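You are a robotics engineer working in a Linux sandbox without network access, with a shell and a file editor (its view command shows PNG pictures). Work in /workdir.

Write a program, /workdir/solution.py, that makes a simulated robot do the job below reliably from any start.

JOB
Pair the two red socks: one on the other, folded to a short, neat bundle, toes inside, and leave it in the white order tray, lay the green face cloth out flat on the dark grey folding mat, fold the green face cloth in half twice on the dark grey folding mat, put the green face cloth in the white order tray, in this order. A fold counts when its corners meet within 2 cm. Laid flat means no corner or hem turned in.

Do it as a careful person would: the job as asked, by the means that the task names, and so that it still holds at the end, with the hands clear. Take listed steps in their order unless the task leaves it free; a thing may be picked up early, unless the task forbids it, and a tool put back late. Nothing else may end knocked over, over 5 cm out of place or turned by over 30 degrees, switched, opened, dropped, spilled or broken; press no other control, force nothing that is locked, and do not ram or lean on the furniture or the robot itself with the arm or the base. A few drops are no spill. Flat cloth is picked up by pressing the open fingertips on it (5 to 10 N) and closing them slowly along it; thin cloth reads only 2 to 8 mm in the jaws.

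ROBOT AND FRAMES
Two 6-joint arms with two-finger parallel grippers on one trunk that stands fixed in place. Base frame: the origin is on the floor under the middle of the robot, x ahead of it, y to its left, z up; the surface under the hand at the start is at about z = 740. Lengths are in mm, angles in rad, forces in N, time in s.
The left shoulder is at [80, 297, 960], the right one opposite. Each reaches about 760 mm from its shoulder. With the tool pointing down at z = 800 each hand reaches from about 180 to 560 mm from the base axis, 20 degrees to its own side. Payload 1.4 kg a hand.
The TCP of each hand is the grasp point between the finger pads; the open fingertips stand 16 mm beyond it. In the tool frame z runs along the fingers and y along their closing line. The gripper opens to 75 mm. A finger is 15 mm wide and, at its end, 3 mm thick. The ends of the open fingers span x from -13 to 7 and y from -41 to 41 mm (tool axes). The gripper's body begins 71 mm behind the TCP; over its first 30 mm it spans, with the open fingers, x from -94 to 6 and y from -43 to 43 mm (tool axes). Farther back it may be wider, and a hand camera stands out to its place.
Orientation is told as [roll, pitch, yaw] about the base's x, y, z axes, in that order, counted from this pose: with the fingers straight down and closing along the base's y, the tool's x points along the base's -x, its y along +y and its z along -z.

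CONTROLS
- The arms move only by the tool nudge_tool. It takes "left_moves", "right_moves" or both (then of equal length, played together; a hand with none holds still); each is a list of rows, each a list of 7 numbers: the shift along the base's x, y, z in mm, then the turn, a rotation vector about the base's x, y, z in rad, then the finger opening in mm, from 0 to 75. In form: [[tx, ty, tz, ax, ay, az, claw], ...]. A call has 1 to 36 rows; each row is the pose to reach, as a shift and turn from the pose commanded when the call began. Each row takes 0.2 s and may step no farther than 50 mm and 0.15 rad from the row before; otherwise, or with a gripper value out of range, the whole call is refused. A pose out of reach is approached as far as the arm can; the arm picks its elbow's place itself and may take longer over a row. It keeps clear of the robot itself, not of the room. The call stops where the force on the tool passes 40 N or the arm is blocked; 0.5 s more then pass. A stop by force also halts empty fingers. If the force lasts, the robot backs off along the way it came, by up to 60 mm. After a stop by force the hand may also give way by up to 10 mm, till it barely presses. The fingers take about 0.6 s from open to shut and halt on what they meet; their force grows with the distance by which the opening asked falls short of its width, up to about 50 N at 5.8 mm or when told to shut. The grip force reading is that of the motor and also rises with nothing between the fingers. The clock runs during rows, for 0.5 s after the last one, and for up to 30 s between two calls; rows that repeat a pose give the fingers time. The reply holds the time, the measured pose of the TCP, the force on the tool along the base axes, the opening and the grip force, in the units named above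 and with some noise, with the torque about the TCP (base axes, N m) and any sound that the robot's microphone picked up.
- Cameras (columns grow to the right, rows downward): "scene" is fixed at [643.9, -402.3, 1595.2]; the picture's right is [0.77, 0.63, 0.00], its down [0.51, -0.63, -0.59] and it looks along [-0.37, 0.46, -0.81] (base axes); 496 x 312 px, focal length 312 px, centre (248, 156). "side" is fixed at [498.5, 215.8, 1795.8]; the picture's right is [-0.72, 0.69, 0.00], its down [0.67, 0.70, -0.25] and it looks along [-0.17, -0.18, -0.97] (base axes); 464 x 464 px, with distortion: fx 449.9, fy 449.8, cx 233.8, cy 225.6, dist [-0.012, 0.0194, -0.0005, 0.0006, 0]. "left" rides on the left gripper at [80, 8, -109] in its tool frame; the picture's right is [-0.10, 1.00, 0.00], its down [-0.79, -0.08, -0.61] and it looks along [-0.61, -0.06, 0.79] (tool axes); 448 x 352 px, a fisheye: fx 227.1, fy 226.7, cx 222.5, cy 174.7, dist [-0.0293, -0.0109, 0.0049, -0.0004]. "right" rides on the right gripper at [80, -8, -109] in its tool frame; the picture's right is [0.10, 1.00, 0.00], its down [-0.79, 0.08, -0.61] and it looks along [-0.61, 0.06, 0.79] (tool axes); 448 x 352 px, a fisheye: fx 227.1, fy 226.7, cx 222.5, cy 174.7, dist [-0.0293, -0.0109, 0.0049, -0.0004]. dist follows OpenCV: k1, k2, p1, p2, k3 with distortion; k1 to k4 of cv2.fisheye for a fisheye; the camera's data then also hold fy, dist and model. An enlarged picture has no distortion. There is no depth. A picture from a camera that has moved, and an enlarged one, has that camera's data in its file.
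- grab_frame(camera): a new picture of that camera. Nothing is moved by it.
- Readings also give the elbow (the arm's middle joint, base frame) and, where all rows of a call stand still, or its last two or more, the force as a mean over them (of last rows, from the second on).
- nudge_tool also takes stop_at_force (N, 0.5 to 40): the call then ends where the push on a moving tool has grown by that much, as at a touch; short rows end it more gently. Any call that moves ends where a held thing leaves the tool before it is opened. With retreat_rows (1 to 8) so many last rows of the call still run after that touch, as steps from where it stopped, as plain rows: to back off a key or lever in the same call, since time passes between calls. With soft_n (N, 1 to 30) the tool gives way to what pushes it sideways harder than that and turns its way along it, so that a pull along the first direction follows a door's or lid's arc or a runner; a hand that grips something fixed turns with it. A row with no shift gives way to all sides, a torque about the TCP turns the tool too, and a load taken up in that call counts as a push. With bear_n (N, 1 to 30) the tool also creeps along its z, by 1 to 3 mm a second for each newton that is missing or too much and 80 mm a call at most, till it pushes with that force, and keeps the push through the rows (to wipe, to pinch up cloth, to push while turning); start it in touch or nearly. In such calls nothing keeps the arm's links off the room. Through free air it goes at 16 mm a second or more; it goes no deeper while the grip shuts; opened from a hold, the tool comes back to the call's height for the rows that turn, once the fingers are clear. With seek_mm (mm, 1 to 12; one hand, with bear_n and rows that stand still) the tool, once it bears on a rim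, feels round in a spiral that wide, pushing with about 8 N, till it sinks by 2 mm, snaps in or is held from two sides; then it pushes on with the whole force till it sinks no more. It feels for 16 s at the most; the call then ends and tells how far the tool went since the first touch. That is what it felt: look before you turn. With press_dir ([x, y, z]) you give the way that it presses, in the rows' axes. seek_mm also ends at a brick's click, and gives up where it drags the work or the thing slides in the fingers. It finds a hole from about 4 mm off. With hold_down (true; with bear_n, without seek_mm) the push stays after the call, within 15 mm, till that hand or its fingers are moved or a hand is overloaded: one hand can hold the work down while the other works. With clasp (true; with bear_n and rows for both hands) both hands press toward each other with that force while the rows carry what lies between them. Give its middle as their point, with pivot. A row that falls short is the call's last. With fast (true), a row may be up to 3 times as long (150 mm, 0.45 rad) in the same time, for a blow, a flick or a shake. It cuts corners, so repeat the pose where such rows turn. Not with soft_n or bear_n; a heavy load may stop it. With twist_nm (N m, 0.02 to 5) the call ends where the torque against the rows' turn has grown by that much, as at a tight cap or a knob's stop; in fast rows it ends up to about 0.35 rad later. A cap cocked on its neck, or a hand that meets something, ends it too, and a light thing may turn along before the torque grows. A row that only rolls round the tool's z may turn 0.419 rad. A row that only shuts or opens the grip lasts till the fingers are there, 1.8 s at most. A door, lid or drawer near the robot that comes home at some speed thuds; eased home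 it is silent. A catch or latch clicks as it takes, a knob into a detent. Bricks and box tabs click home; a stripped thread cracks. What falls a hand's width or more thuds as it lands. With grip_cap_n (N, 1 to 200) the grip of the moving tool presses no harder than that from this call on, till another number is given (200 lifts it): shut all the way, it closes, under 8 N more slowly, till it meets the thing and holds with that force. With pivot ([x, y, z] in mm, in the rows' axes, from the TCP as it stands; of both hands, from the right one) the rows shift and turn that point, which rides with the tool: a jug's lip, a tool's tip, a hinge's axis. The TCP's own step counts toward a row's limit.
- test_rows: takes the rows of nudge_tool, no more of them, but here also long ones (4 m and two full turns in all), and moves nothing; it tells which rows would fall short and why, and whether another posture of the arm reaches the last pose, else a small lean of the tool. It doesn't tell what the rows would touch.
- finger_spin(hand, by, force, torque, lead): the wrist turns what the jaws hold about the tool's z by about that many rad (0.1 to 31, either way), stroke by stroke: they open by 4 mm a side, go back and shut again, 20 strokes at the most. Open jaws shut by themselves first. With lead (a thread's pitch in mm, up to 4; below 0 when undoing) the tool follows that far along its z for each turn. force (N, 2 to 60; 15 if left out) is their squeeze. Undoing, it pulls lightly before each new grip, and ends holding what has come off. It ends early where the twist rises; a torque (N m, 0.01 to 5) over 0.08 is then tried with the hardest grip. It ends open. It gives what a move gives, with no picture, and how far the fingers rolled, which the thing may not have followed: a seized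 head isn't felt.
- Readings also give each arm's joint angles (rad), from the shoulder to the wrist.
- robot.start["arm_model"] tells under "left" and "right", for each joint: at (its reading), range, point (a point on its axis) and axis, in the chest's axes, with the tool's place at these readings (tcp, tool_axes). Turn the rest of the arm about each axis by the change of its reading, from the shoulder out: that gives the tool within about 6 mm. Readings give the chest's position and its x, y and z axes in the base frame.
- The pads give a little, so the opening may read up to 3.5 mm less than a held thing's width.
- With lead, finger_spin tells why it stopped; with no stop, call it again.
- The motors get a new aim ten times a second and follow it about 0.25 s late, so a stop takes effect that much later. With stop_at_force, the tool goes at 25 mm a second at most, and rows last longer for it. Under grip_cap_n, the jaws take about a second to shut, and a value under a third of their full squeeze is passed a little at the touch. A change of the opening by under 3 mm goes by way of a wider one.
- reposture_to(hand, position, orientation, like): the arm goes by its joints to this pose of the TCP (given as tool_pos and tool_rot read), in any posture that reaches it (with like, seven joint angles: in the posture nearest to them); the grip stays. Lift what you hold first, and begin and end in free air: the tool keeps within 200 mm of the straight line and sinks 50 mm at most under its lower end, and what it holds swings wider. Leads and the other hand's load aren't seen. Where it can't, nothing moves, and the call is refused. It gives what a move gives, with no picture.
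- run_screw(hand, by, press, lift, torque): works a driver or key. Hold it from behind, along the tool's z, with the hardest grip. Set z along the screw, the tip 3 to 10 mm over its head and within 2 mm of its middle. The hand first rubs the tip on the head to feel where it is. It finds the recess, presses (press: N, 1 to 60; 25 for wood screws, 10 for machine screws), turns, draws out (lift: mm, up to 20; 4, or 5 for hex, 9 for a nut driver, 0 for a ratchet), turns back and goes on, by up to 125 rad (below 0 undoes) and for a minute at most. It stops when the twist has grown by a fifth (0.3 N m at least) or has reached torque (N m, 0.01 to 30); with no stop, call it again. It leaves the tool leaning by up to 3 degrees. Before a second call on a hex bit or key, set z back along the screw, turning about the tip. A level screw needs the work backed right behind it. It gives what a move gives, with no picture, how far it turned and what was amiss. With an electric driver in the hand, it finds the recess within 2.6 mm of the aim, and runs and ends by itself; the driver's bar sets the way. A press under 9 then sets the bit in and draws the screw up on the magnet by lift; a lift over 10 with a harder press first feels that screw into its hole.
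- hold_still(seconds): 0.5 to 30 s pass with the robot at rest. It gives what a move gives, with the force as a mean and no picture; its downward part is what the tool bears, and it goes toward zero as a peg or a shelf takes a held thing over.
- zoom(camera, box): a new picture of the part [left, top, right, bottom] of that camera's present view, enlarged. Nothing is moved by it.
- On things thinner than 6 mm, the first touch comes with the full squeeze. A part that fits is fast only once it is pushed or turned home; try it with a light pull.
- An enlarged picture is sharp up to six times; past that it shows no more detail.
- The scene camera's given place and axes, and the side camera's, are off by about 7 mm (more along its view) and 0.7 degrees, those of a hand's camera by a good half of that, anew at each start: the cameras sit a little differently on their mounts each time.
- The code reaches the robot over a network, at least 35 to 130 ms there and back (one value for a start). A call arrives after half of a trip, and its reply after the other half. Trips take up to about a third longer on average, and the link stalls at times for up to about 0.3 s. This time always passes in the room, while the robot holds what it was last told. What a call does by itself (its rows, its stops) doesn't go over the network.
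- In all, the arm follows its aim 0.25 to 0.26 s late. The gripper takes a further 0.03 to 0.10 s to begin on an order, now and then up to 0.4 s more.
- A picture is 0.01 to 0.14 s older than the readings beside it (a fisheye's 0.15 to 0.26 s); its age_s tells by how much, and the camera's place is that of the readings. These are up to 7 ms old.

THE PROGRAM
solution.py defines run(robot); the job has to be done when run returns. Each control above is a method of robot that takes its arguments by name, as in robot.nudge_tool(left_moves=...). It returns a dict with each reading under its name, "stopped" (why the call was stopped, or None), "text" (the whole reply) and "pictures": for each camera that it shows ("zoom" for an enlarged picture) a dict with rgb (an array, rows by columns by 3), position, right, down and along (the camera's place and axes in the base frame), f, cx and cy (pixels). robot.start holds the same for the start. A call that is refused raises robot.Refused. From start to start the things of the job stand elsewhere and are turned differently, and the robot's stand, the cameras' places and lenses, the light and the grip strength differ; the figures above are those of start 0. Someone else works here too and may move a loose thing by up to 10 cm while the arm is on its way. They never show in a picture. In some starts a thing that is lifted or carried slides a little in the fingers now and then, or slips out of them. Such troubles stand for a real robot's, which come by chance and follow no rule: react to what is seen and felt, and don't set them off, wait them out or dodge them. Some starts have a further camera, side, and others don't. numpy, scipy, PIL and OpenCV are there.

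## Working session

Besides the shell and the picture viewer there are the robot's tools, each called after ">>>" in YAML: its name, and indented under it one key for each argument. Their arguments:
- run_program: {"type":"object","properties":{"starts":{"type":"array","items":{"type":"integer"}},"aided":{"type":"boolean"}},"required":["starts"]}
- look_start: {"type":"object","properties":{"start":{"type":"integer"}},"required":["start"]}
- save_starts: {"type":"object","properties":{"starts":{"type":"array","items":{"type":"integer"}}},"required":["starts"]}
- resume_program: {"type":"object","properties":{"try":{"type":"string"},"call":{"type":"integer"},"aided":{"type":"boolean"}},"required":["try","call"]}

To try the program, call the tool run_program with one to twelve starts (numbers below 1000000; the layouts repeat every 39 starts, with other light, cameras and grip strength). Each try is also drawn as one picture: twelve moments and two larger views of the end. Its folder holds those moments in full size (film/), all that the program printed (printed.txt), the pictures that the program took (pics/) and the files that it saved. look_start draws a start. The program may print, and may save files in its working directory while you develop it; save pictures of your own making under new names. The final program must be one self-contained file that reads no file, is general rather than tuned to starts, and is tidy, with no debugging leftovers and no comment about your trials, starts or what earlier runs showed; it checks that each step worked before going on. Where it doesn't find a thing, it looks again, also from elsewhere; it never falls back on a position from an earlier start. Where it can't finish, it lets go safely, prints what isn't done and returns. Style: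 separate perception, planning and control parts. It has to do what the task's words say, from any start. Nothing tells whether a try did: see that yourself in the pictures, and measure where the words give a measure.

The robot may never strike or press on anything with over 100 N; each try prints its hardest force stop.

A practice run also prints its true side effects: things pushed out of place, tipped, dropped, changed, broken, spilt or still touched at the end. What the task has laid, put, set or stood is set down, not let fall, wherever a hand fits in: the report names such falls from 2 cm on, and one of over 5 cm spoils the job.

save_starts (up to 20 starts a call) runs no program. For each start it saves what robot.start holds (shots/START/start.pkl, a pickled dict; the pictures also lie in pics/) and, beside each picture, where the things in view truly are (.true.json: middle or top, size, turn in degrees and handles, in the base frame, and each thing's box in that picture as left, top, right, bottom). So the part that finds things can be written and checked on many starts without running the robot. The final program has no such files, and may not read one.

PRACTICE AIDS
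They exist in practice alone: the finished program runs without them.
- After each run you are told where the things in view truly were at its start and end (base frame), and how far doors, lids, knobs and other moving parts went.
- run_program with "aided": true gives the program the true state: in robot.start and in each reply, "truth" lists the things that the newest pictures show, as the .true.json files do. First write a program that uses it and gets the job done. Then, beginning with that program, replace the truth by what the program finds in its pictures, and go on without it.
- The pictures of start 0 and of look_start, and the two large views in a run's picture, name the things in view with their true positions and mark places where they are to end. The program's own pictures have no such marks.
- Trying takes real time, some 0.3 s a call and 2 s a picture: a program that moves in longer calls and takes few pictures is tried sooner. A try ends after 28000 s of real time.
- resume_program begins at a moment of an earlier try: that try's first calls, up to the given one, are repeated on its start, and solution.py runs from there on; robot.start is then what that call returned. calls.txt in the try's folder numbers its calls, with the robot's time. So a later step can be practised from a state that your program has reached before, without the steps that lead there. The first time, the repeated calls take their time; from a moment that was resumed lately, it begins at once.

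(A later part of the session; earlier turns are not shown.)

```bash
cd /workdir && ls && wc -l src/*.py && cat src/p0_head.py
```

```text
dev
pics
runs
shots
solution.py
src
start0
  270 src/p0_head.py
  215 src/p1_calib.py
   72 src/p2_socks.py
  121 src/p3_cloth.py
  106 src/p3_eyes.py
  330 src/p4_plan.py
  247 src/p5_control.py
  274 src/p6_job.py
 1635 total
"""Pairs two socks, lays out and folds a face cloth, and puts both in the order tray.

Lengths are in mm and angles in rad, in the robot's base frame.
"""
from collections import namedtuple
from contextlib import suppress
from itertools import combinations, permutations, product

import cv2
import numpy as np
from scipy import ndimage, sparse
from scipy.optimize import least_squares
from scipy.sparse.csgraph import dijkstra
from scipy.spatial import cKDTree
from scipy.spatial.transform import Rotation

HANDS = ("left", "right")
SIDE = {"left": 1.0, "right": -1.0}
MAT_Z = 742.0                       # height of the work surface
TRAY_HEIGHT = 40.0
TRAY_SIZE = (340.0, 210.0)
CLOTH_SIDE = 278.0
SOCK_LENGTH = 308.0
SOCK_WIDTH = 62.0
THINNEST = 1.2                      # the jaws read more than this with any fabric in them
TIP = np.array([3.0, 0.0, 16.0])    # middle between the fingertips, in the tool frame
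UP = np.array([0.0, 0.0, 1.0])


class Unfinished(Exception):
    """A step of the job could not be done."""


class Setback(Exception):
    """A manoeuvre went wrong; it can be tried again after a new look."""


# ======================================================================================
# Geometry
# ======================================================================================

Pose = namedtuple("Pose", "p R")


def turn(vector):
    vector = np.asarray(vector, float)
    if vector.ndim == 1:
        return cv2.Rodrigues(vector)[0]
    return Rotation.from_rotvec(vector.reshape(-1, 3)).as_matrix().reshape(vector.shape + (3,))


def turn_vector(matrix):
    return Rotation.from_matrix(matrix).as_rotvec()


def length(v):
    return np.linalg.norm(v, axis=-1)


def dot(a, b):
    return (a * b).sum(-1)


def unit(v):
    return v / (np.linalg.norm(v, axis=-1, keepdims=True) + 1e-9)


def heading(v):
    return np.arctan2(v[..., 1], v[..., 0])


def direction(angle):
    return np.stack([np.cos(angle), np.sin(angle)], -1)


def left_of(v):
    return np.stack([-v[..., 1], v[..., 0]], -1)


def turned(v, angle):
    return np.cos(angle) * v + np.sin(angle) * left_of(v)


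def wrap(angle, period=2 * np.pi):
    return (angle + period / 2) % period - period / 2


def at_height(xy, z):
    xy = np.asarray(xy, float)[..., :2]
    return np.concatenate([xy, np.full(xy.shape[:-1] + (1,), float(z))], -1)


def level(xy):
    return at_height(xy, 0)


def tool_at(tip):
    """The TCP's pose for a pose of the fingertips."""
    return Pose(tip.p - tip.R @ TIP, tip.R)


def tool_axes(yaw, lean=0.0):
    """Tool turned by yaw about the vertical, its fingers leaning that way; the closing line is level."""
    return turn(np.multiply.outer(yaw, UP)) @ turn(np.multiply.outer(lean, [0, -1, 0])) @ np.diag([-1.0, 1.0, -1.0])


class Rect(namedtuple("Rect", "x y yaw long wide")):
    """A rectangle on the table."""

    @property
    def centre(self):
        return np.array([self.x, self.y])

    @property
    def axes(self):
        return np.array([direction(self.yaw), direction(self.yaw + np.pi / 2)])

    @property
    def corners(self):
        signs = np.array([[-1, -1], [1, -1], [1, 1], [-1, 1]])
        return self.centre + (signs * [self.long / 2, self.wide / 2]) @ self.axes

    def margin(self, points):
        """How far inside the rectangle the points lie."""
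        local = (np.asarray(points)[..., :2] - self.centre) @ self.axes.T
        return (np.array([self.long, self.wide]) / 2 - np.abs(local)).min(-1)

    @staticmethod
    def around(points):
        (x, y), (a, b), degrees = cv2.minAreaRect(np.asarray(points, np.float32))
        yaw = np.radians(degrees) + (np.pi / 2 if b > a else 0)
        return Rect(x, y, wrap(yaw, np.pi), max(a, b), min(a, b))


class View:
    """A picture with the camera that took it."""

    def __init__(self, picture):
        self.rgb = picture["rgb"]
        self.position = np.array(picture["position"], float)
        u, _, v = np.linalg.svd([picture["right"], picture["down"], picture["along"]])
        self.axes = u @ v
        self.focal = np.array([picture["f"], picture.get("fy", picture["f"])])
        self.middle = np.array([picture["cx"], picture["cy"]]) - 0.5
        self.dist = picture.get("dist")
        self.fisheye = picture.get("model") == "fisheye"

    def placed(self, position, axes):
        view = View.__new__(View)
        view.__dict__.update(self.__dict__, position=position, axes=axes)
        return view

    def _distort(self, xy):
        if self.dist is None:
            return xy
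        r2 = (xy ** 2).sum(-1, keepdims=True)
        if self.fisheye:
            return xy * (1 + r2 * np.polyval(self.dist[::-1], r2))
        k1, k2, p1, p2, k3 = self.dist
        cross = 2 * xy[..., :1] * xy[..., 1:]
        return xy * (1 + r2 * (k1 + r2 * (k2 + r2 * k3))) + cross * [p1, p2] + (r2 + 2 * xy ** 2) * [p2, p1]

    def pixels(self, points):
        q = (np.asarray(points, float) - self.position) @ self.axes.T
        if self.fisheye:
            xy = unit(q[..., :2]) * np.arctan2(length(q[..., :2]), q[..., 2])[..., None]
        else:
            xy = q[..., :2] / np.maximum(q[..., 2:], 1e-3)
        return self._distort(xy) * self.focal + self.middle

    def rays(self, pixels):
        seen = (np.asarray(pixels, float) - self.middle) / self.focal
        xy = seen
        for _ in range(0 if self.dist is None else 6):
            xy = xy + seen - self._distort(xy)
        if self.fisheye:
            angle = length(xy)[..., None]
            return np.concatenate([unit(xy) * np.sin(angle), np.cos(angle)], -1) @ self.axes
        return unit(np.concatenate([xy, np.ones_like(xy[..., :1])], -1)) @ self.axes

    def on_plane(self, pixels, z):
        rays = self.rays(pixels)
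        return (self.position + rays * (z - self.position[2]) / rays[..., 2:])[..., :2]

    def sample(self, image, points):
        """Values of an image of this view at points in space; NaN outside the picture."""
        uv = self.pixels(points)
        return ndimage.map_coordinates(np.asarray(image, np.float32), [uv[..., 1], uv[..., 0]],
                                       order=1, cval=np.nan)


class Grid:
    """A square-celled map of a part of the table; columns run along x and rows along y."""

    def __init__(self, low, high, cell):
        self.low, self.cell = np.asarray(low, float), cell
        self.xy = np.stack(np.meshgrid(np.arange(low[0], high[0], cell), np.arange(low[1], high[1], cell)), -1)

    def warp(self, view, z):
        uv = view.pixels(at_height(self.xy, z)).astype(np.float32)
        return cv2.remap(view.rgb, uv[..., 0], uv[..., 1], cv2.INTER_LINEAR)

    def place(self, cells):
        return self.low + np.asarray(cells, float) * self.cell

    def cells(self, xy):
        return (np.asarray(xy, float)[..., :2] - self.low) / self.cell

    def outline(self, mask):
        """The outer contour of a mask's largest part, anticlockwise."""
        contours, _ = cv2.findContours(mask.astype(np.uint8), cv2.RETR_EXTERNAL, cv2.CHAIN_APPROX_NONE)
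        contour = max(contours, key=cv2.contourArea)
        return self.place(contour[::1 if cv2.contourArea(contour, True) > 0 else -1, 0])


class Kinematics:
    """An arm: a swing, three pitch joints, a sideways wrist joint and a roll. Poses may be stacked."""

    # Balls that cover the fingers, the gripper and its camera (tool frame), then the wrist and the forearm.
    GRIPPER = np.array([[-6, 0, -20], [-22, 30, -92], [-22, -30, -92], [-74, 32, -92], [-74, -32, -92],
                        [-44, 0, -140], [35, 0, -125], [92, 0, -122]])
    RADII = np.array([24, 28, 28, 30, 30, 32, 14, 16, 36, 38, 40, 40, 40, 40])

    def __init__(self, model, chest):
        used = [i for i, axis in enumerate(model["axis"]) if length(np.array(axis)) > 0.5]
        points = np.array(model["point"])[used] + chest
        R = Rotation.from_matrix(np.array(model["tool_axes"]).T).as_matrix()
        knuckle = points[5] + R[:, 2] * ((points[4] - points[5]) @ R[:, 2])
        self.base = at_height(points[0], points[1, 2])
        self.shoulder = length(points[1] - self.base)
        self.links = length(np.diff([*points[1:4], knuckle], axis=0))
        self.knuckle = R.T @ (knuckle - model["tcp"] - chest)
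        rest = self._bends(np.array([*points[1:4], knuckle]), unit(points[1] - self.base))
        self.limits = (np.array(model["range"]) - np.array(model["at"])[:, None])[used[1:4]] + rest[:, None]
        self.limits[1, 0] = 0.2         # the elbow is never asked to stretch right out
        self.most_roll = model["range"][used[5]][1]

    @staticmethod
    def _bends(joints, out):
        links = np.diff(joints, axis=-2)
        return wrap(np.diff(np.arctan2(-links[..., 2], dot(links, out[..., None, :])), axis=-1, prepend=0))

    def solve(self, tool):
        """The places of shoulder, elbow, wrist and knuckle, the least angle to a pitch limit, and the roll."""
        knuckle, fingers = tool.p + tool.R @ self.knuckle, tool.R[..., 2]
        out = unit((knuckle - self.base) * [1, 1, 0])
        across = np.cross(UP, out)
        link = unit(fingers - dot(fingers, across)[..., None] * across)
        shoulder, wrist = self.base + self.shoulder * out, knuckle - self.links[2] * link
        span, way = length(wrist - shoulder)[..., None], unit(wrist - shoulder)
        along = (span ** 2 + self.links[0] ** 2 - self.links[1] ** 2) / (2 * span)
        elbow = shoulder + along * way + np.sqrt(np.maximum(self.links[0] ** 2 - along ** 2, 0)) * np.cross(way, across)
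        joints = np.stack([shoulder, elbow, wrist, knuckle], -2)
        bends = self._bends(joints, out)
        slack = np.minimum(bends - self.limits[:, 0], self.limits[:, 1] - bends).min(-1)
        back = np.cross(across, link)
        return joints, slack, np.arctan2(-dot(back, tool.R[..., 1]), dot(back, tool.R[..., 0]))

    def jacobian(self, tool):
        joints = self.solve(tool)[0]
        across = unit(np.cross(UP, joints[0] - self.base))
        axes = np.array([UP, across, across, across, unit(np.cross(across, tool.R[:, 2])), tool.R[:, 2]])
        return np.vstack([np.cross(axes, tool.p - np.array([self.base, *joints, joints[3]])).T, axes.T])

    def balls(self, tool):
        joints = self.solve(tool)[0]
        shoulder, elbow, wrist, knuckle = np.moveaxis(joints, -2, 0)
        motor = knuckle + 85 * unit(np.cross(tool.R[..., 2], np.cross(UP, shoulder - self.base)))
        arm = np.stack([motor] + [wrist + share * (elbow - wrist) for share in np.linspace(0, 1, 5)], -2)
        return np.concatenate([tool.p[..., None, :] + self.GRIPPER @ np.swapaxes(tool.R, -1, -2), arm], -2)
```

```bash
cd /workdir && cat src/p1_calib.py src/p2_socks.py
```

```text
# ======================================================================================
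# Perception: colours, the mat, and calibration against it
# ======================================================================================

def colours(rgb, blur=0.7):
    """Redness and yellowness (log ratios, so shade has no say) and brightness."""
    image = cv2.GaussianBlur(rgb.astype(np.float32), (0, 0), blur) + 3
    r, g, b = np.log(image).transpose(2, 0, 1)
    return r - g, (r + g) / 2 - b, image.mean(2)


def red_mask(rgb):
    redness, _, bright = colours(rgb)
    return (redness > 0.33) & (bright > 22)


def green_mask(rgb):
    redness, yellowness, bright = colours(rgb)
    return (redness < -0.31) & (yellowness > 0.45 * redness - 0.05) & (bright > 12)


def parts(mask, least):
    """Connected parts of a mask with at least so many cells, largest first."""
    count, labels, stats, _ = cv2.connectedComponentsWithStats(mask.astype(np.uint8), connectivity=4)
    order = sorted(range(1, count), key=lambda i: -stats[i, cv2.CC_STAT_AREA])
    return [labels == i for i in order if stats[i, cv2.CC_STAT_AREA] >= least]


def opened(mask, size):
    disc = cv2.getStructuringElement(cv2.MORPH_ELLIPSE, (size, size))
    return cv2.morphologyEx(mask.astype(np.uint8), cv2.MORPH_OPEN, disc) > 0


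def grown(mask, size):
    return cv2.dilate(mask.astype(np.uint8), cv2.getStructuringElement(cv2.MORPH_ELLIPSE, (size, size))) > 0


BENCH = Grid((100, -600), (900, 700), 2.0)


def bench_mask(redness, yellowness, bright):
    return (yellowness > 0.07) & (np.abs(redness - 0.04) < 0.15) & (bright > 70)


def find_tray(view, last=None):
    """The tray's rim: a bright line round a white area on the yellow bench.

    Near the place where it was last seen, the tray is also found when a good part of it is hidden.
    """
    redness, yellowness, bright = colours(BENCH.warp(view, MAT_Z + TRAY_HEIGHT - 2), 0.8)
    bench = bench_mask(redness, yellowness, bright)
    if bench.sum() < 2000:
        return None
    light, tint = np.median(bright[bench]), np.median(yellowness[bench])
    pale = (yellowness < tint - 0.1) & (np.abs(redness) < 0.16)
    area = ((pale & (bright > 0.9 * light)).astype(np.float32) - (bench & (yellowness > tint - 0.07)))
    line = np.minimum(cv2.morphologyEx(np.log(bright), cv2.MORPH_TOPHAT, np.ones((9, 9))), 0.3) * (bright > 0.8 * light)
    around, best = Grid((-220, -220), (221, 221), BENCH.cell), (0.5 if last else 0.9, None)
    moved = length(BENCH.xy - last.centre) if last else 0
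    doubt = 0.05 * (1 - np.exp(-(moved / 12) ** 2)) + (moved > 130)
    for yaw in np.arange(-0.6, 0.61, 0.015):
        depth = Rect(0, 0, yaw, *TRAY_SIZE).margin(around.xy)
        inside, outside, rim = depth > 0, (depth < -2) & (depth > -16), np.exp(-((depth - 3) / 3) ** 2)
        score = cv2.filter2D(area, -1, inside / inside.sum() - 0.6 * outside / outside.sum(), borderType=0)
        score += cv2.filter2D(line, -1, 3 * rim / rim.sum(), borderType=0) - doubt
        if score.max() > best[0]:
            best = (score.max(), Rect(*BENCH.xy.reshape(-1, 2)[score.argmax()], yaw, *TRAY_SIZE))
    return best[1]


def find_mat(view):
    """The dark grey rectangle that the bench's yellow top surrounds, roughly."""
    top = BENCH.warp(view, MAT_Z)
    redness, yellowness, bright = colours(top, 1.0)
    bench = bench_mask(redness, yellowness, bright)
    if bench.sum() < 5000:
        return None
    light, tint = np.median(bright[bench]), np.median(yellowness[bench])
    grey = (np.abs(yellowness - tint + 0.36) < 0.15) & (np.abs(redness + 0.12) < 0.2)
    grey &= (bright > 0.33 * light) & (bright < 0.72 * light)
    best, best_score = None, 0.6
    for part in parts(opened(grey | grown(red_mask(top), 5), 9), 12000):
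        rect = Rect.around(BENCH.xy[part])
        rim = grown(part, 13) & ~grown(part, 5)
        score = part.sum() * BENCH.cell ** 2 / (rect.long * rect.wide) * min(1, 2 * bench[rim].mean())
        if score > best_score and rect.long < 520:
            best, best_score = rect, score
    return best


def mat_edges(view, mat, reach=45):
    """Pixels on the mat's edges near where they are expected, as (edge number, pixels)."""
    redness, yellowness, bright = colours(view.rgb)
    image = view.rgb.astype(np.float32)
    warmth = cv2.GaussianBlur(image[..., :2].mean(2) - image[..., 2], (0, 0), 0.6)
    across, found = np.arange(-reach, reach + 0.1, 0.5), []
    for number, (a, b) in enumerate(zip(mat.corners, np.roll(mat.corners, -1, 0))):
        along = np.arange(4, length(b - a) - 3, 4.0)
        points = at_height(a + along[:, None, None] * unit(b - a) - across[:, None] * left_of(unit(b - a)), MAT_Z)
        (red_in, red_out), (yellow_in, yellow_out), (bright_in, bright_out) = (
            (values[:, :-20], values[:, 20:]) for values in
            (view.sample(channel, points) for channel in (redness, yellowness, bright)))
        like_edge = (yellow_out - yellow_in > 0.2) & (np.abs(red_out - 0.04) < 0.2) & (np.abs(red_in + 0.12) < 0.18)
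        like_edge &= (bright_in > 0.38 * bright_out) & (bright_in < 0.8 * bright_out)
        slope = ndimage.gaussian_filter1d(view.sample(warmth, points), 3, axis=1, order=1)[:, 10:-10]
        slope = np.nan_to_num(np.where(like_edge, slope, 0))
        rows = np.nonzero(slope.max(1) > 1)[0]
        if len(rows) < 15:
            continue
        columns = slope[rows].argmax(1) + 10
        straight = on_one_line(along[rows], across[columns], 1.2)
        if straight.sum() >= 15:
            found.append((number, view.pixels(points[rows, columns][straight])))
    return found


def on_one_line(x, y, tolerance):
    """The largest set of points on one gently sloping line."""
    best = np.zeros(len(x), bool)
    for slope in np.arange(-0.2, 0.2, 0.004):
        rest = y - slope * x
        near = np.abs(rest[:, None] - rest) < tolerance
        best = max(best, near[near.sum(1).argmax()], key=np.sum)
    return best


def finger_end(sign, gap):
    return np.array([5.3, sign * (gap / 2 + 2.3), 16.0])


def find_fingertips(view, tool, gap):
    """Where the dark fingertips show in their hand's picture, as (side, pixel)."""
    bright, found = cv2.GaussianBlur(view.rgb.max(2).astype(np.float32), (0, 0), 0.5), []
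    for sign in (-1, 1):
        x, y = np.round(view.pixels(tool.p + tool.R @ finger_end(sign, gap))).astype(int) - [24, 22]
        window = bright[y:y + 62, x:x + 48]
        dark, behind = np.percentile(window, 6), np.median(window[:10])
        if behind < 1.8 * dark:
            continue
        finger = cv2.resize(window, None, fx=4, fy=4) < (dark + min(behind, 2.8 * dark)) / 2
        rows, columns = np.nonzero(parts(finger, 1)[0])
        end = rows < rows.min() + 8
        if rows.min() > 0 and np.ptp(columns[end]) < 32:
            found.append((sign, (np.array([columns[end].mean(), rows.min()]) + 0.5) / 4 - 0.5 + [x, y]))
    return found


Shot = namedtuple("Shot", "camera view edges tool jacobian tips gap")


class Calibration:
    """How far the cameras and the hands truly are from where they are said to be.

    A fixed camera has a shift and a turn. A hand has an offset for each joint, a shift and
    a turn of the whole arm, and a shift and a turn of its camera on the gripper.
    """

    FIXED_SPREAD = np.repeat([6.0, 0.009], 3)
    HAND_SPREAD = np.r_[np.repeat([0.015, 0.035], 3), np.repeat([6.0, 0.01, 4.0, 0.005], 3)]

    def __init__(self, cameras, mat):
        self.mat = mat
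        self.spread = {name: self.HAND_SPREAD if name in HANDS else self.FIXED_SPREAD for name in cameras}
        self.error = {name: 0 * spread for name, spread in self.spread.items()}

    def tool_error(self, hand, jacobian):
        error = self.error[hand]
        change = jacobian @ error[:6] + error[6:12]
        return change[:3], turn(change[3:])

    def true_tool(self, hand, read, jacobian):
        shift, twist = self.tool_error(hand, jacobian)
        return Pose(read.p + shift, twist @ read.R)

    def true_view(self, camera, view, tool=None, jacobian=None):
        error = self.error[camera]
        if camera not in HANDS:
            return view.placed(view.position + error[:3], view.axes @ turn(error[3:]))
        true = self.true_tool(camera, tool, jacobian)
        mount = tool.R.T @ (view.position - tool.p) + error[12:15]
        return view.placed(true.p + true.R @ mount, view.axes @ tool.R @ turn(error[15:]) @ true.R.T)

    def _misses(self, shot):
        view = self.true_view(shot.camera, shot.view, shot.tool, shot.jacobian)
        corners, misses = self.mat.corners, []
        for number, pixels in shot.edges:
            normal = left_of(unit(corners[(number + 1) % 4] - corners[number]))
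            off = (view.on_plane(pixels, MAT_Z) - corners[number]) @ normal
            misses.append(off / np.sqrt(len(off) * (1.5 if shot.camera in HANDS else 0.2)))
        for sign, pixel in shot.tips:
            true = self.true_tool(shot.camera, shot.tool, shot.jacobian)
            misses.append((view.pixels(true.p + true.R @ finger_end(sign, shot.gap)) - pixel) / 2)
        return misses

    def fit(self, shots):
        """Fits all errors and the mat to the mat's edges and the fingertips in the shots."""
        names, mat = list(self.spread), np.array(self.mat)
        splits = np.cumsum([len(self.spread[name]) for name in names])

        def misses(x):
            *errors, change = np.split(x, splits)
            self.error = {name: error * self.spread[name] for name, error in zip(names, errors)}
            self.mat = Rect(*(mat + change * [50, 50, 0.2, 50, 50]))
            return np.concatenate([x] + [miss for shot in shots for miss in self._misses(shot)])

        def outliers_lightly(squares):
            soft = 1 + squares / 0.5
            rho = np.array([0.5 * np.log(soft), 1 / soft, -2 / soft ** 2])
            rho[:, :splits[-1] + 5] = [squares[:splits[-1] + 5], np.ones(splits[-1] + 5), np.zeros(splits[-1] + 5)]
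            return rho

        rough = least_squares(misses, np.zeros(splits[-1] + 5), loss="soft_l1", max_nfev=8)
        misses(least_squares(misses, rough.x, loss=outliers_lightly, max_nfev=8).x)


# ======================================================================================
# Perception: socks
# ======================================================================================

class Sock(namedtuple("Sock", "toe heel cuff width points")):
    """A sock lying flat: its middle line from the toe by the heel to the cuff, and the points it covers."""

    @property
    def foot(self):
        return length(self.heel - self.toe)

    @property
    def size(self):
        return self.foot + length(self.cuff - self.heel)

    @property
    def bulge(self):
        """The way in which the heel stands out."""
        aside = left_of(unit(self.cuff - self.toe))
        return aside * np.sign(aside @ (self.heel - self.toe))

    def at(self, s):
        """The point so far from the toe, and the way to the cuff there."""
        way = unit(self.heel - self.toe) if s < self.foot else unit(self.cuff - self.heel)
        return self.heel + (s - self.foot) * way, way


def read_sock(sight, cuffward=None):
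    """Fits a bent middle line to a strip. Its cuff is the end that lies cuffward or, that unknown, the blunter one."""
    points, cell = sight.grid.xy[::2, ::2][sight.mask[::2, ::2]], 2 * sight.grid.cell
    pairs = cKDTree(points).query_pairs(2.3 * cell, output_type="ndarray")
    graph = sparse.coo_matrix((length(points[pairs[:, 0]] - points[pairs[:, 1]]), pairs.T), (len(points),) * 2)
    far = dijkstra(graph, False, 0)
    for _ in range(2):
        near, far = far, dijkstra(graph, False, np.where(np.isfinite(far), far, 0).argmax())
    share = near / (near + far)
    ends = []
    for half in (share, 1 - share):
        outer, inner = (points[(half > low) & (half < low + 0.12)].mean(0) for low in (0.14, 0.28))
        way, limb = unit(outer - inner), points[half < 0.42]
        for _ in range(3):
            along, across = (limb - outer) @ way, (limb - outer) @ left_of(way)
            stations = along.max() - np.linspace(0.12, 0.34, 12) * far[np.isfinite(far)].max()
            slices = [across[np.abs(along - s) < 3] for s in stations]
            known = [(s, (c.min() + c.max()) / 2, np.ptp(c)) for s, c in zip(stations, slices) if len(c)]
            s, middle, width = np.transpose(known)
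            slope, offset = np.polyfit(s, middle, 1)
            outer, way = outer + offset * left_of(way), unit(way + slope * left_of(way))
        along = (limb - outer) @ way
        reach = np.percentile(along, 99.5)
        ends.append(((along > reach - 14).sum() if cuffward is None else way @ cuffward, outer + reach * way, way, np.median(width) + cell))
    (_, toe, toe_way, width), (_, cuff, cuff_way, _) = sorted(ends, key=lambda end: end[0])
    heel = points[np.abs(share - 0.5) < 0.03].mean(0)
    if abs(toe_way @ left_of(cuff_way)) > 0.3:
        crossing = toe + toe_way * np.linalg.solve(np.c_[toe_way, -cuff_way], cuff - toe)[0]
        heel = crossing if length(crossing - heel) < 45 else heel
    return Sock(toe, heel, cuff, width, points)


def is_flat_sock(sight, sock):
    return abs(sock.size / SOCK_LENGTH - 1) < 0.1 and 0.7 < sight.area / (SOCK_LENGTH * SOCK_WIDTH) < 1.15


def is_pair(sight, sock):
    """Whether one sock lies on the other all along, the toes perhaps folded in."""
    return 130 < sock.size < 1.12 * SOCK_LENGTH and sight.area < SOCK_WIDTH * (sock.size + 70)


def is_bundle(sight):
    return Rect.around(sight.outline).long < 150
```

```bash
cd /workdir && cat src/p3_cloth.py src/p3_eyes.py
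```

```text
# ======================================================================================
# Perception: the face cloth
# ======================================================================================

Corner = namedtuple("Corner", "p inward angle score")


def evenly(outline, step=1.0):
    """A closed outline, smoothed a little and sampled at equal steps."""
    points = ndimage.gaussian_filter1d(outline, 1.2, axis=0, mode="wrap")
    points = np.vstack([points, points[:1]])
    along = np.r_[0, np.cumsum(length(np.diff(points, axis=0)))]
    return np.stack([np.interp(np.arange(0, along[-1], step), along, values) for values in points.T], -1)


def find_corners(outline):
    """The outline's outward bends, each scored by how much it looks like a corner of the cloth."""
    def bend(reach):
        return wrap(heading(np.roll(outline, -reach, 0) - outline) - heading(outline - np.roll(outline, reach, 0)))

    sharp = bend(8) + bend(18)
    corners = []
    for peak in np.nonzero((sharp == ndimage.maximum_filter1d(sharp, 25, mode="wrap")) & (sharp > 0.9))[0]:
        lines, runs = [], []
        for sign in (-1, 1):
            side = outline[(peak + sign * np.arange(4, 150)) % len(outline)]
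            way = np.linalg.svd(side[:24] - side[:24].mean(0))[2][0]
            way = way * np.sign(way @ (side[23] - side[0]))
            astray = np.abs((side - side[:24].mean(0)) @ left_of(way)) > 1.5 + 0.08 * np.arange(len(side))
            lines.append((side[:24].mean(0), way))
            runs.append(astray.argmax() if astray.any() else len(side))
        (a, way_a), (b, way_b) = lines
        angle = np.arccos(np.clip(way_a @ way_b, -1, 1))
        point, blunt = outline[peak], 10.0
        if 0.3 < angle < 2.6:
            crossing = a + way_a * np.linalg.solve(np.c_[way_a, -way_b], b - a)[0]
            blunt = length(crossing - point)
            point = crossing if blunt < 6 else point
        score = np.exp(-((angle - np.pi / 2) / 0.4) ** 2 - (max(blunt - 2.5, 0) / 3) ** 2)
        corners.append(Corner(point, unit(way_a + way_b), angle, score * np.prod(1 - np.exp(-np.array(runs) / 35))))
    return corners


class Sight:
    """One thing as a picture shows it, mapped onto the plane that it lies in."""

    def __init__(self, grid, top, mask, z, colour):
        self.grid, self.top, self.mask, self.z, self.colour = grid, top, ndimage.binary_fill_holes(mask), z, colour
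        self.alike = (self.mask | colour(top)).astype(np.float32)
        self.outline = evenly(grid.outline(self.mask))
        self.points = grid.xy[self.mask]
        self.centre = self.points.mean(0)
        self.area = len(self.points) * grid.cell ** 2

    def covers(self, xy):
        """Whether the thing, or another of its colour, covers the points."""
        columns, rows = np.moveaxis(self.grid.cells(xy), -1, 0)
        return ndimage.map_coordinates(self.alike, [rows, columns], order=1)

    def rim(self, way):
        """The point of the outline that lies the given way from the centre."""
        return self.outline[(unit(self.outline - self.centre) @ way).argmax()]

    def shade(self):
        """Brightness against its surroundings within the thing, as a log ratio; creases show dark."""
        inside = cv2.erode(self.mask.astype(np.uint8), np.ones((7, 7))).astype(np.float32)
        light = np.log(colours(self.top, 1.0)[2])
        around = cv2.GaussianBlur(light * inside, (0, 0), 14) / (cv2.GaussianBlur(inside, (0, 0), 14) + 1e-6)
        return (light - around) * inside


def four_corners(outline):
    """The four-sided figure that the outline's straight sides make, anticlockwise from the near right."""
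    corners = Rect.around(outline).corners
    corners = np.roll(corners, -np.argmin(unit(corners - np.roll(corners, -1, 0))[:, 0]), 0)
    for _ in range(2):
        ends = []
        for a, b in zip(corners, np.roll(corners, -1, 0)):
            way = unit(b - a)
            along, aside = (outline - a) @ way, (outline - a) @ left_of(way)
            side = (np.abs(aside) < 25) & (along > 15) & (along < length(b - a) - 15)
            if side.sum() < 10:
                return corners
            slope, offset = np.polyfit(along[side], aside[side], 1)
            ends.append((a + offset * left_of(way), way + slope * left_of(way)))
        corners = np.array([p + u * np.linalg.solve(np.c_[u, -v], q - p)[0]
                            for (p, u), (q, v) in zip(ends, ends[-1:] + ends[:-1])])
    return corners


def is_folded(sight, corners, folds):
    """Whether the cloth lies smooth, in the shape that it has after so many true folds."""
    sides = length(corners - np.roll(corners, -1, 0))
    cut_off = cKDTree(sight.outline).query(corners)[0].max()
    if folds == 0:
        return sides.min() > 265 and np.ptp(sides) < 13 and cut_off < 10 and (sight.shade() < -0.08).sum() < 900
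    deep, wide = sides[::2], sides[1::2]
    if folds == 1:
        return 125 < deep.min() and deep.max() < 156 and 262 < wide.min() and wide.max() < 302 and cut_off < 25
    return 120 < sides.min() and sides.max() < 166 and cut_off < 30


def drift(view, sight, point, reach=20):
    """How far from the sight a hand's picture shows the thing around a point, and the share that still differs."""
    grid = Grid(point[:2] - 90, point[:2] + 90, 1.5)
    top = grid.warp(view, sight.z)
    seen = sight.colour(top)
    known = (length(grid.xy - point[:2]) < 85) & (view.pixels(at_height(grid.xy, sight.z))[..., 1] < 150)
    known &= top.max(2) > 0
    xy, seen = grid.xy[known], seen[known]

    def differs(shift):
        return np.abs(sight.covers(xy - shift) - seen).mean()

    best = np.zeros(2)
    for step in (reach / 3, reach / 9, reach / 27):
        best = min((best + step * np.array(s) for s in product(range(-2, 3), repeat=2)),
                   key=lambda shift: differs(shift) + 4e-5 * shift @ shift)
    return best, differs(best)


# ======================================================================================
# Perception: looking for things
# ======================================================================================

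LOOKOUTS = (("left", (470, 330, 1080)), ("right", (470, -270, 1080)), ("left", (470, 60, 1080)))


def box_points(low, high, height=0.0):
    return np.array(list(product((low[0], high[0]), (low[1], high[1]), (MAT_Z, MAT_Z + height))))


class Eyes:
    """Finds things on the bench: with the fixed cameras and, failing that, with a raised hand's camera."""

    def __init__(self, body):
        self.body = body
        self.doubted = False

    def _views(self):
        for camera in self.body.fixed:
            yield camera, self.body.picture(camera)
        for hand, place in LOOKOUTS:
            with suppress(Setback):
                self.body.move({hand: [Way(place, tool_axes(0.0, 0.6))]}, rest=4)
            view = self.body.picture(hand)
            self.body.park([hand])
            yield hand, view

    def calibrate(self):
        """Finds the mat and measures the cameras' and the hands' errors against it."""
        body, shots = self.body, []
        mat = next(filter(None, (find_mat(view) for _, view in self._views())), None)
        if mat is None:
            raise Unfinished("the folding mat was not found")
        for camera in body.fixed:
            view = body.raw_close_up(camera, box_points(mat.corners.min(0) - 30, mat.corners.max(0) + 30))
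            shots.append(Shot(camera, view, mat_edges(view, mat), None, None, [], 0))
        for ahead, aside, z, yaw, lean in ((-70, 150, 930, -0.3, 0.2), (-70, 160, 825, -0.8, 0.0),
                                           (-40, 130, 825, 0.5, 0.1), (90, 140, 830, -0.3, 0.5)):
            ways = {}
            for hand, arm in body.arms.items():
                reach = mat.centre + [ahead, aside * SIDE[hand]] - arm.chain.base[:2]
                place = arm.chain.base[:2] + unit(reach) * min(length(reach), 460 + 200 * lean)
                ways[hand] = [Way(at_height(place, z), tool_axes(yaw * SIDE[hand], lean))]
            with suppress(Setback):
                body.move(ways, rest=4)
            for hand, arm in body.arms.items():
                view = body.raw_picture(hand)
                shots.append(Shot(hand, view, mat_edges(view, mat), arm.read, arm.jacobian,
                                  find_fingertips(view, arm.read, arm.opening), arm.opening))
        calibration = Calibration(body.plain, mat)
        calibration.fit(shots)
        body.use(calibration)
        body.park()

    def mat(self):
        """Looks for the mat again, in case it has been moved; it lies bare."""
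        known, seen = self.body.calibration.mat, find_mat(self.body.picture(self.body.fixed[0]))
        if seen and abs(seen.long - known.long) + abs(seen.wide - known.wide) < 25 < length(seen.centre - known.centre):
            self.body.calibration.mat = seen

    def tray(self):
        """Finds the tray; the hands are empty."""
        for _, view in self._views():
            tray = find_tray(view, self.body.space.tray)
            if tray:
                self.body.space.tray = tray
                return tray
        raise Unfinished("the order tray was not found")

    def tray_shift(self):
        """How far the tray has been moved since it was last seen; the hands may be at work."""
        last = self.body.space.tray
        tray = find_tray(self.body.picture(self.body.fixed[0]), last)
        if tray is None or length(tray.centre - last.centre) < 12:
            return np.zeros(3)
        self.body.space.tray = tray
        return level(tray.centre - last.centre)

    def find(self, colour, name, z):
        """The Sights of the things of a colour, largest first, mapped at the height z."""
        coarse = Grid(BENCH.low, BENCH.xy[-1, -1], 3.0)
        for camera, view in self._views():
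            found = parts(colour(coarse.warp(view, z)), 400)
            if found:
                points = coarse.xy[np.any(found, 0)]
                low, high = points.min(0) - 25, points.max(0) + 25
                if camera not in HANDS:
                    view = self.body.close_up(camera, box_points(low, high, 15))
                grid = Grid(low, high, 1.0)
                top = grid.warp(view, z)
                found = parts(opened(colour(top), 3), 3000)
                if found:
                    return [Sight(grid, top, mask, z, colour) for mask in found]
        raise Unfinished(f"{name} could not be found")

    def recheck(self, sight, grips):
        """The grips, corrected by what each hovering hand sees. A thing that has been moved is looked for anew."""
        drifts = {hand: drift(self.body.picture(hand), sight, grip.p) for hand, grip in grips.items()}
        self.doubted = not self.doubted and max(differs for _, differs in drifts.values()) > 0.07
        if self.doubted:
            raise Setback("the fabric is not where it was")
        return {hand: grips[hand]._replace(p=grips[hand].p + level(shift) * (differs < 0.07))
                for hand, (shift, differs) in drifts.items()}
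```

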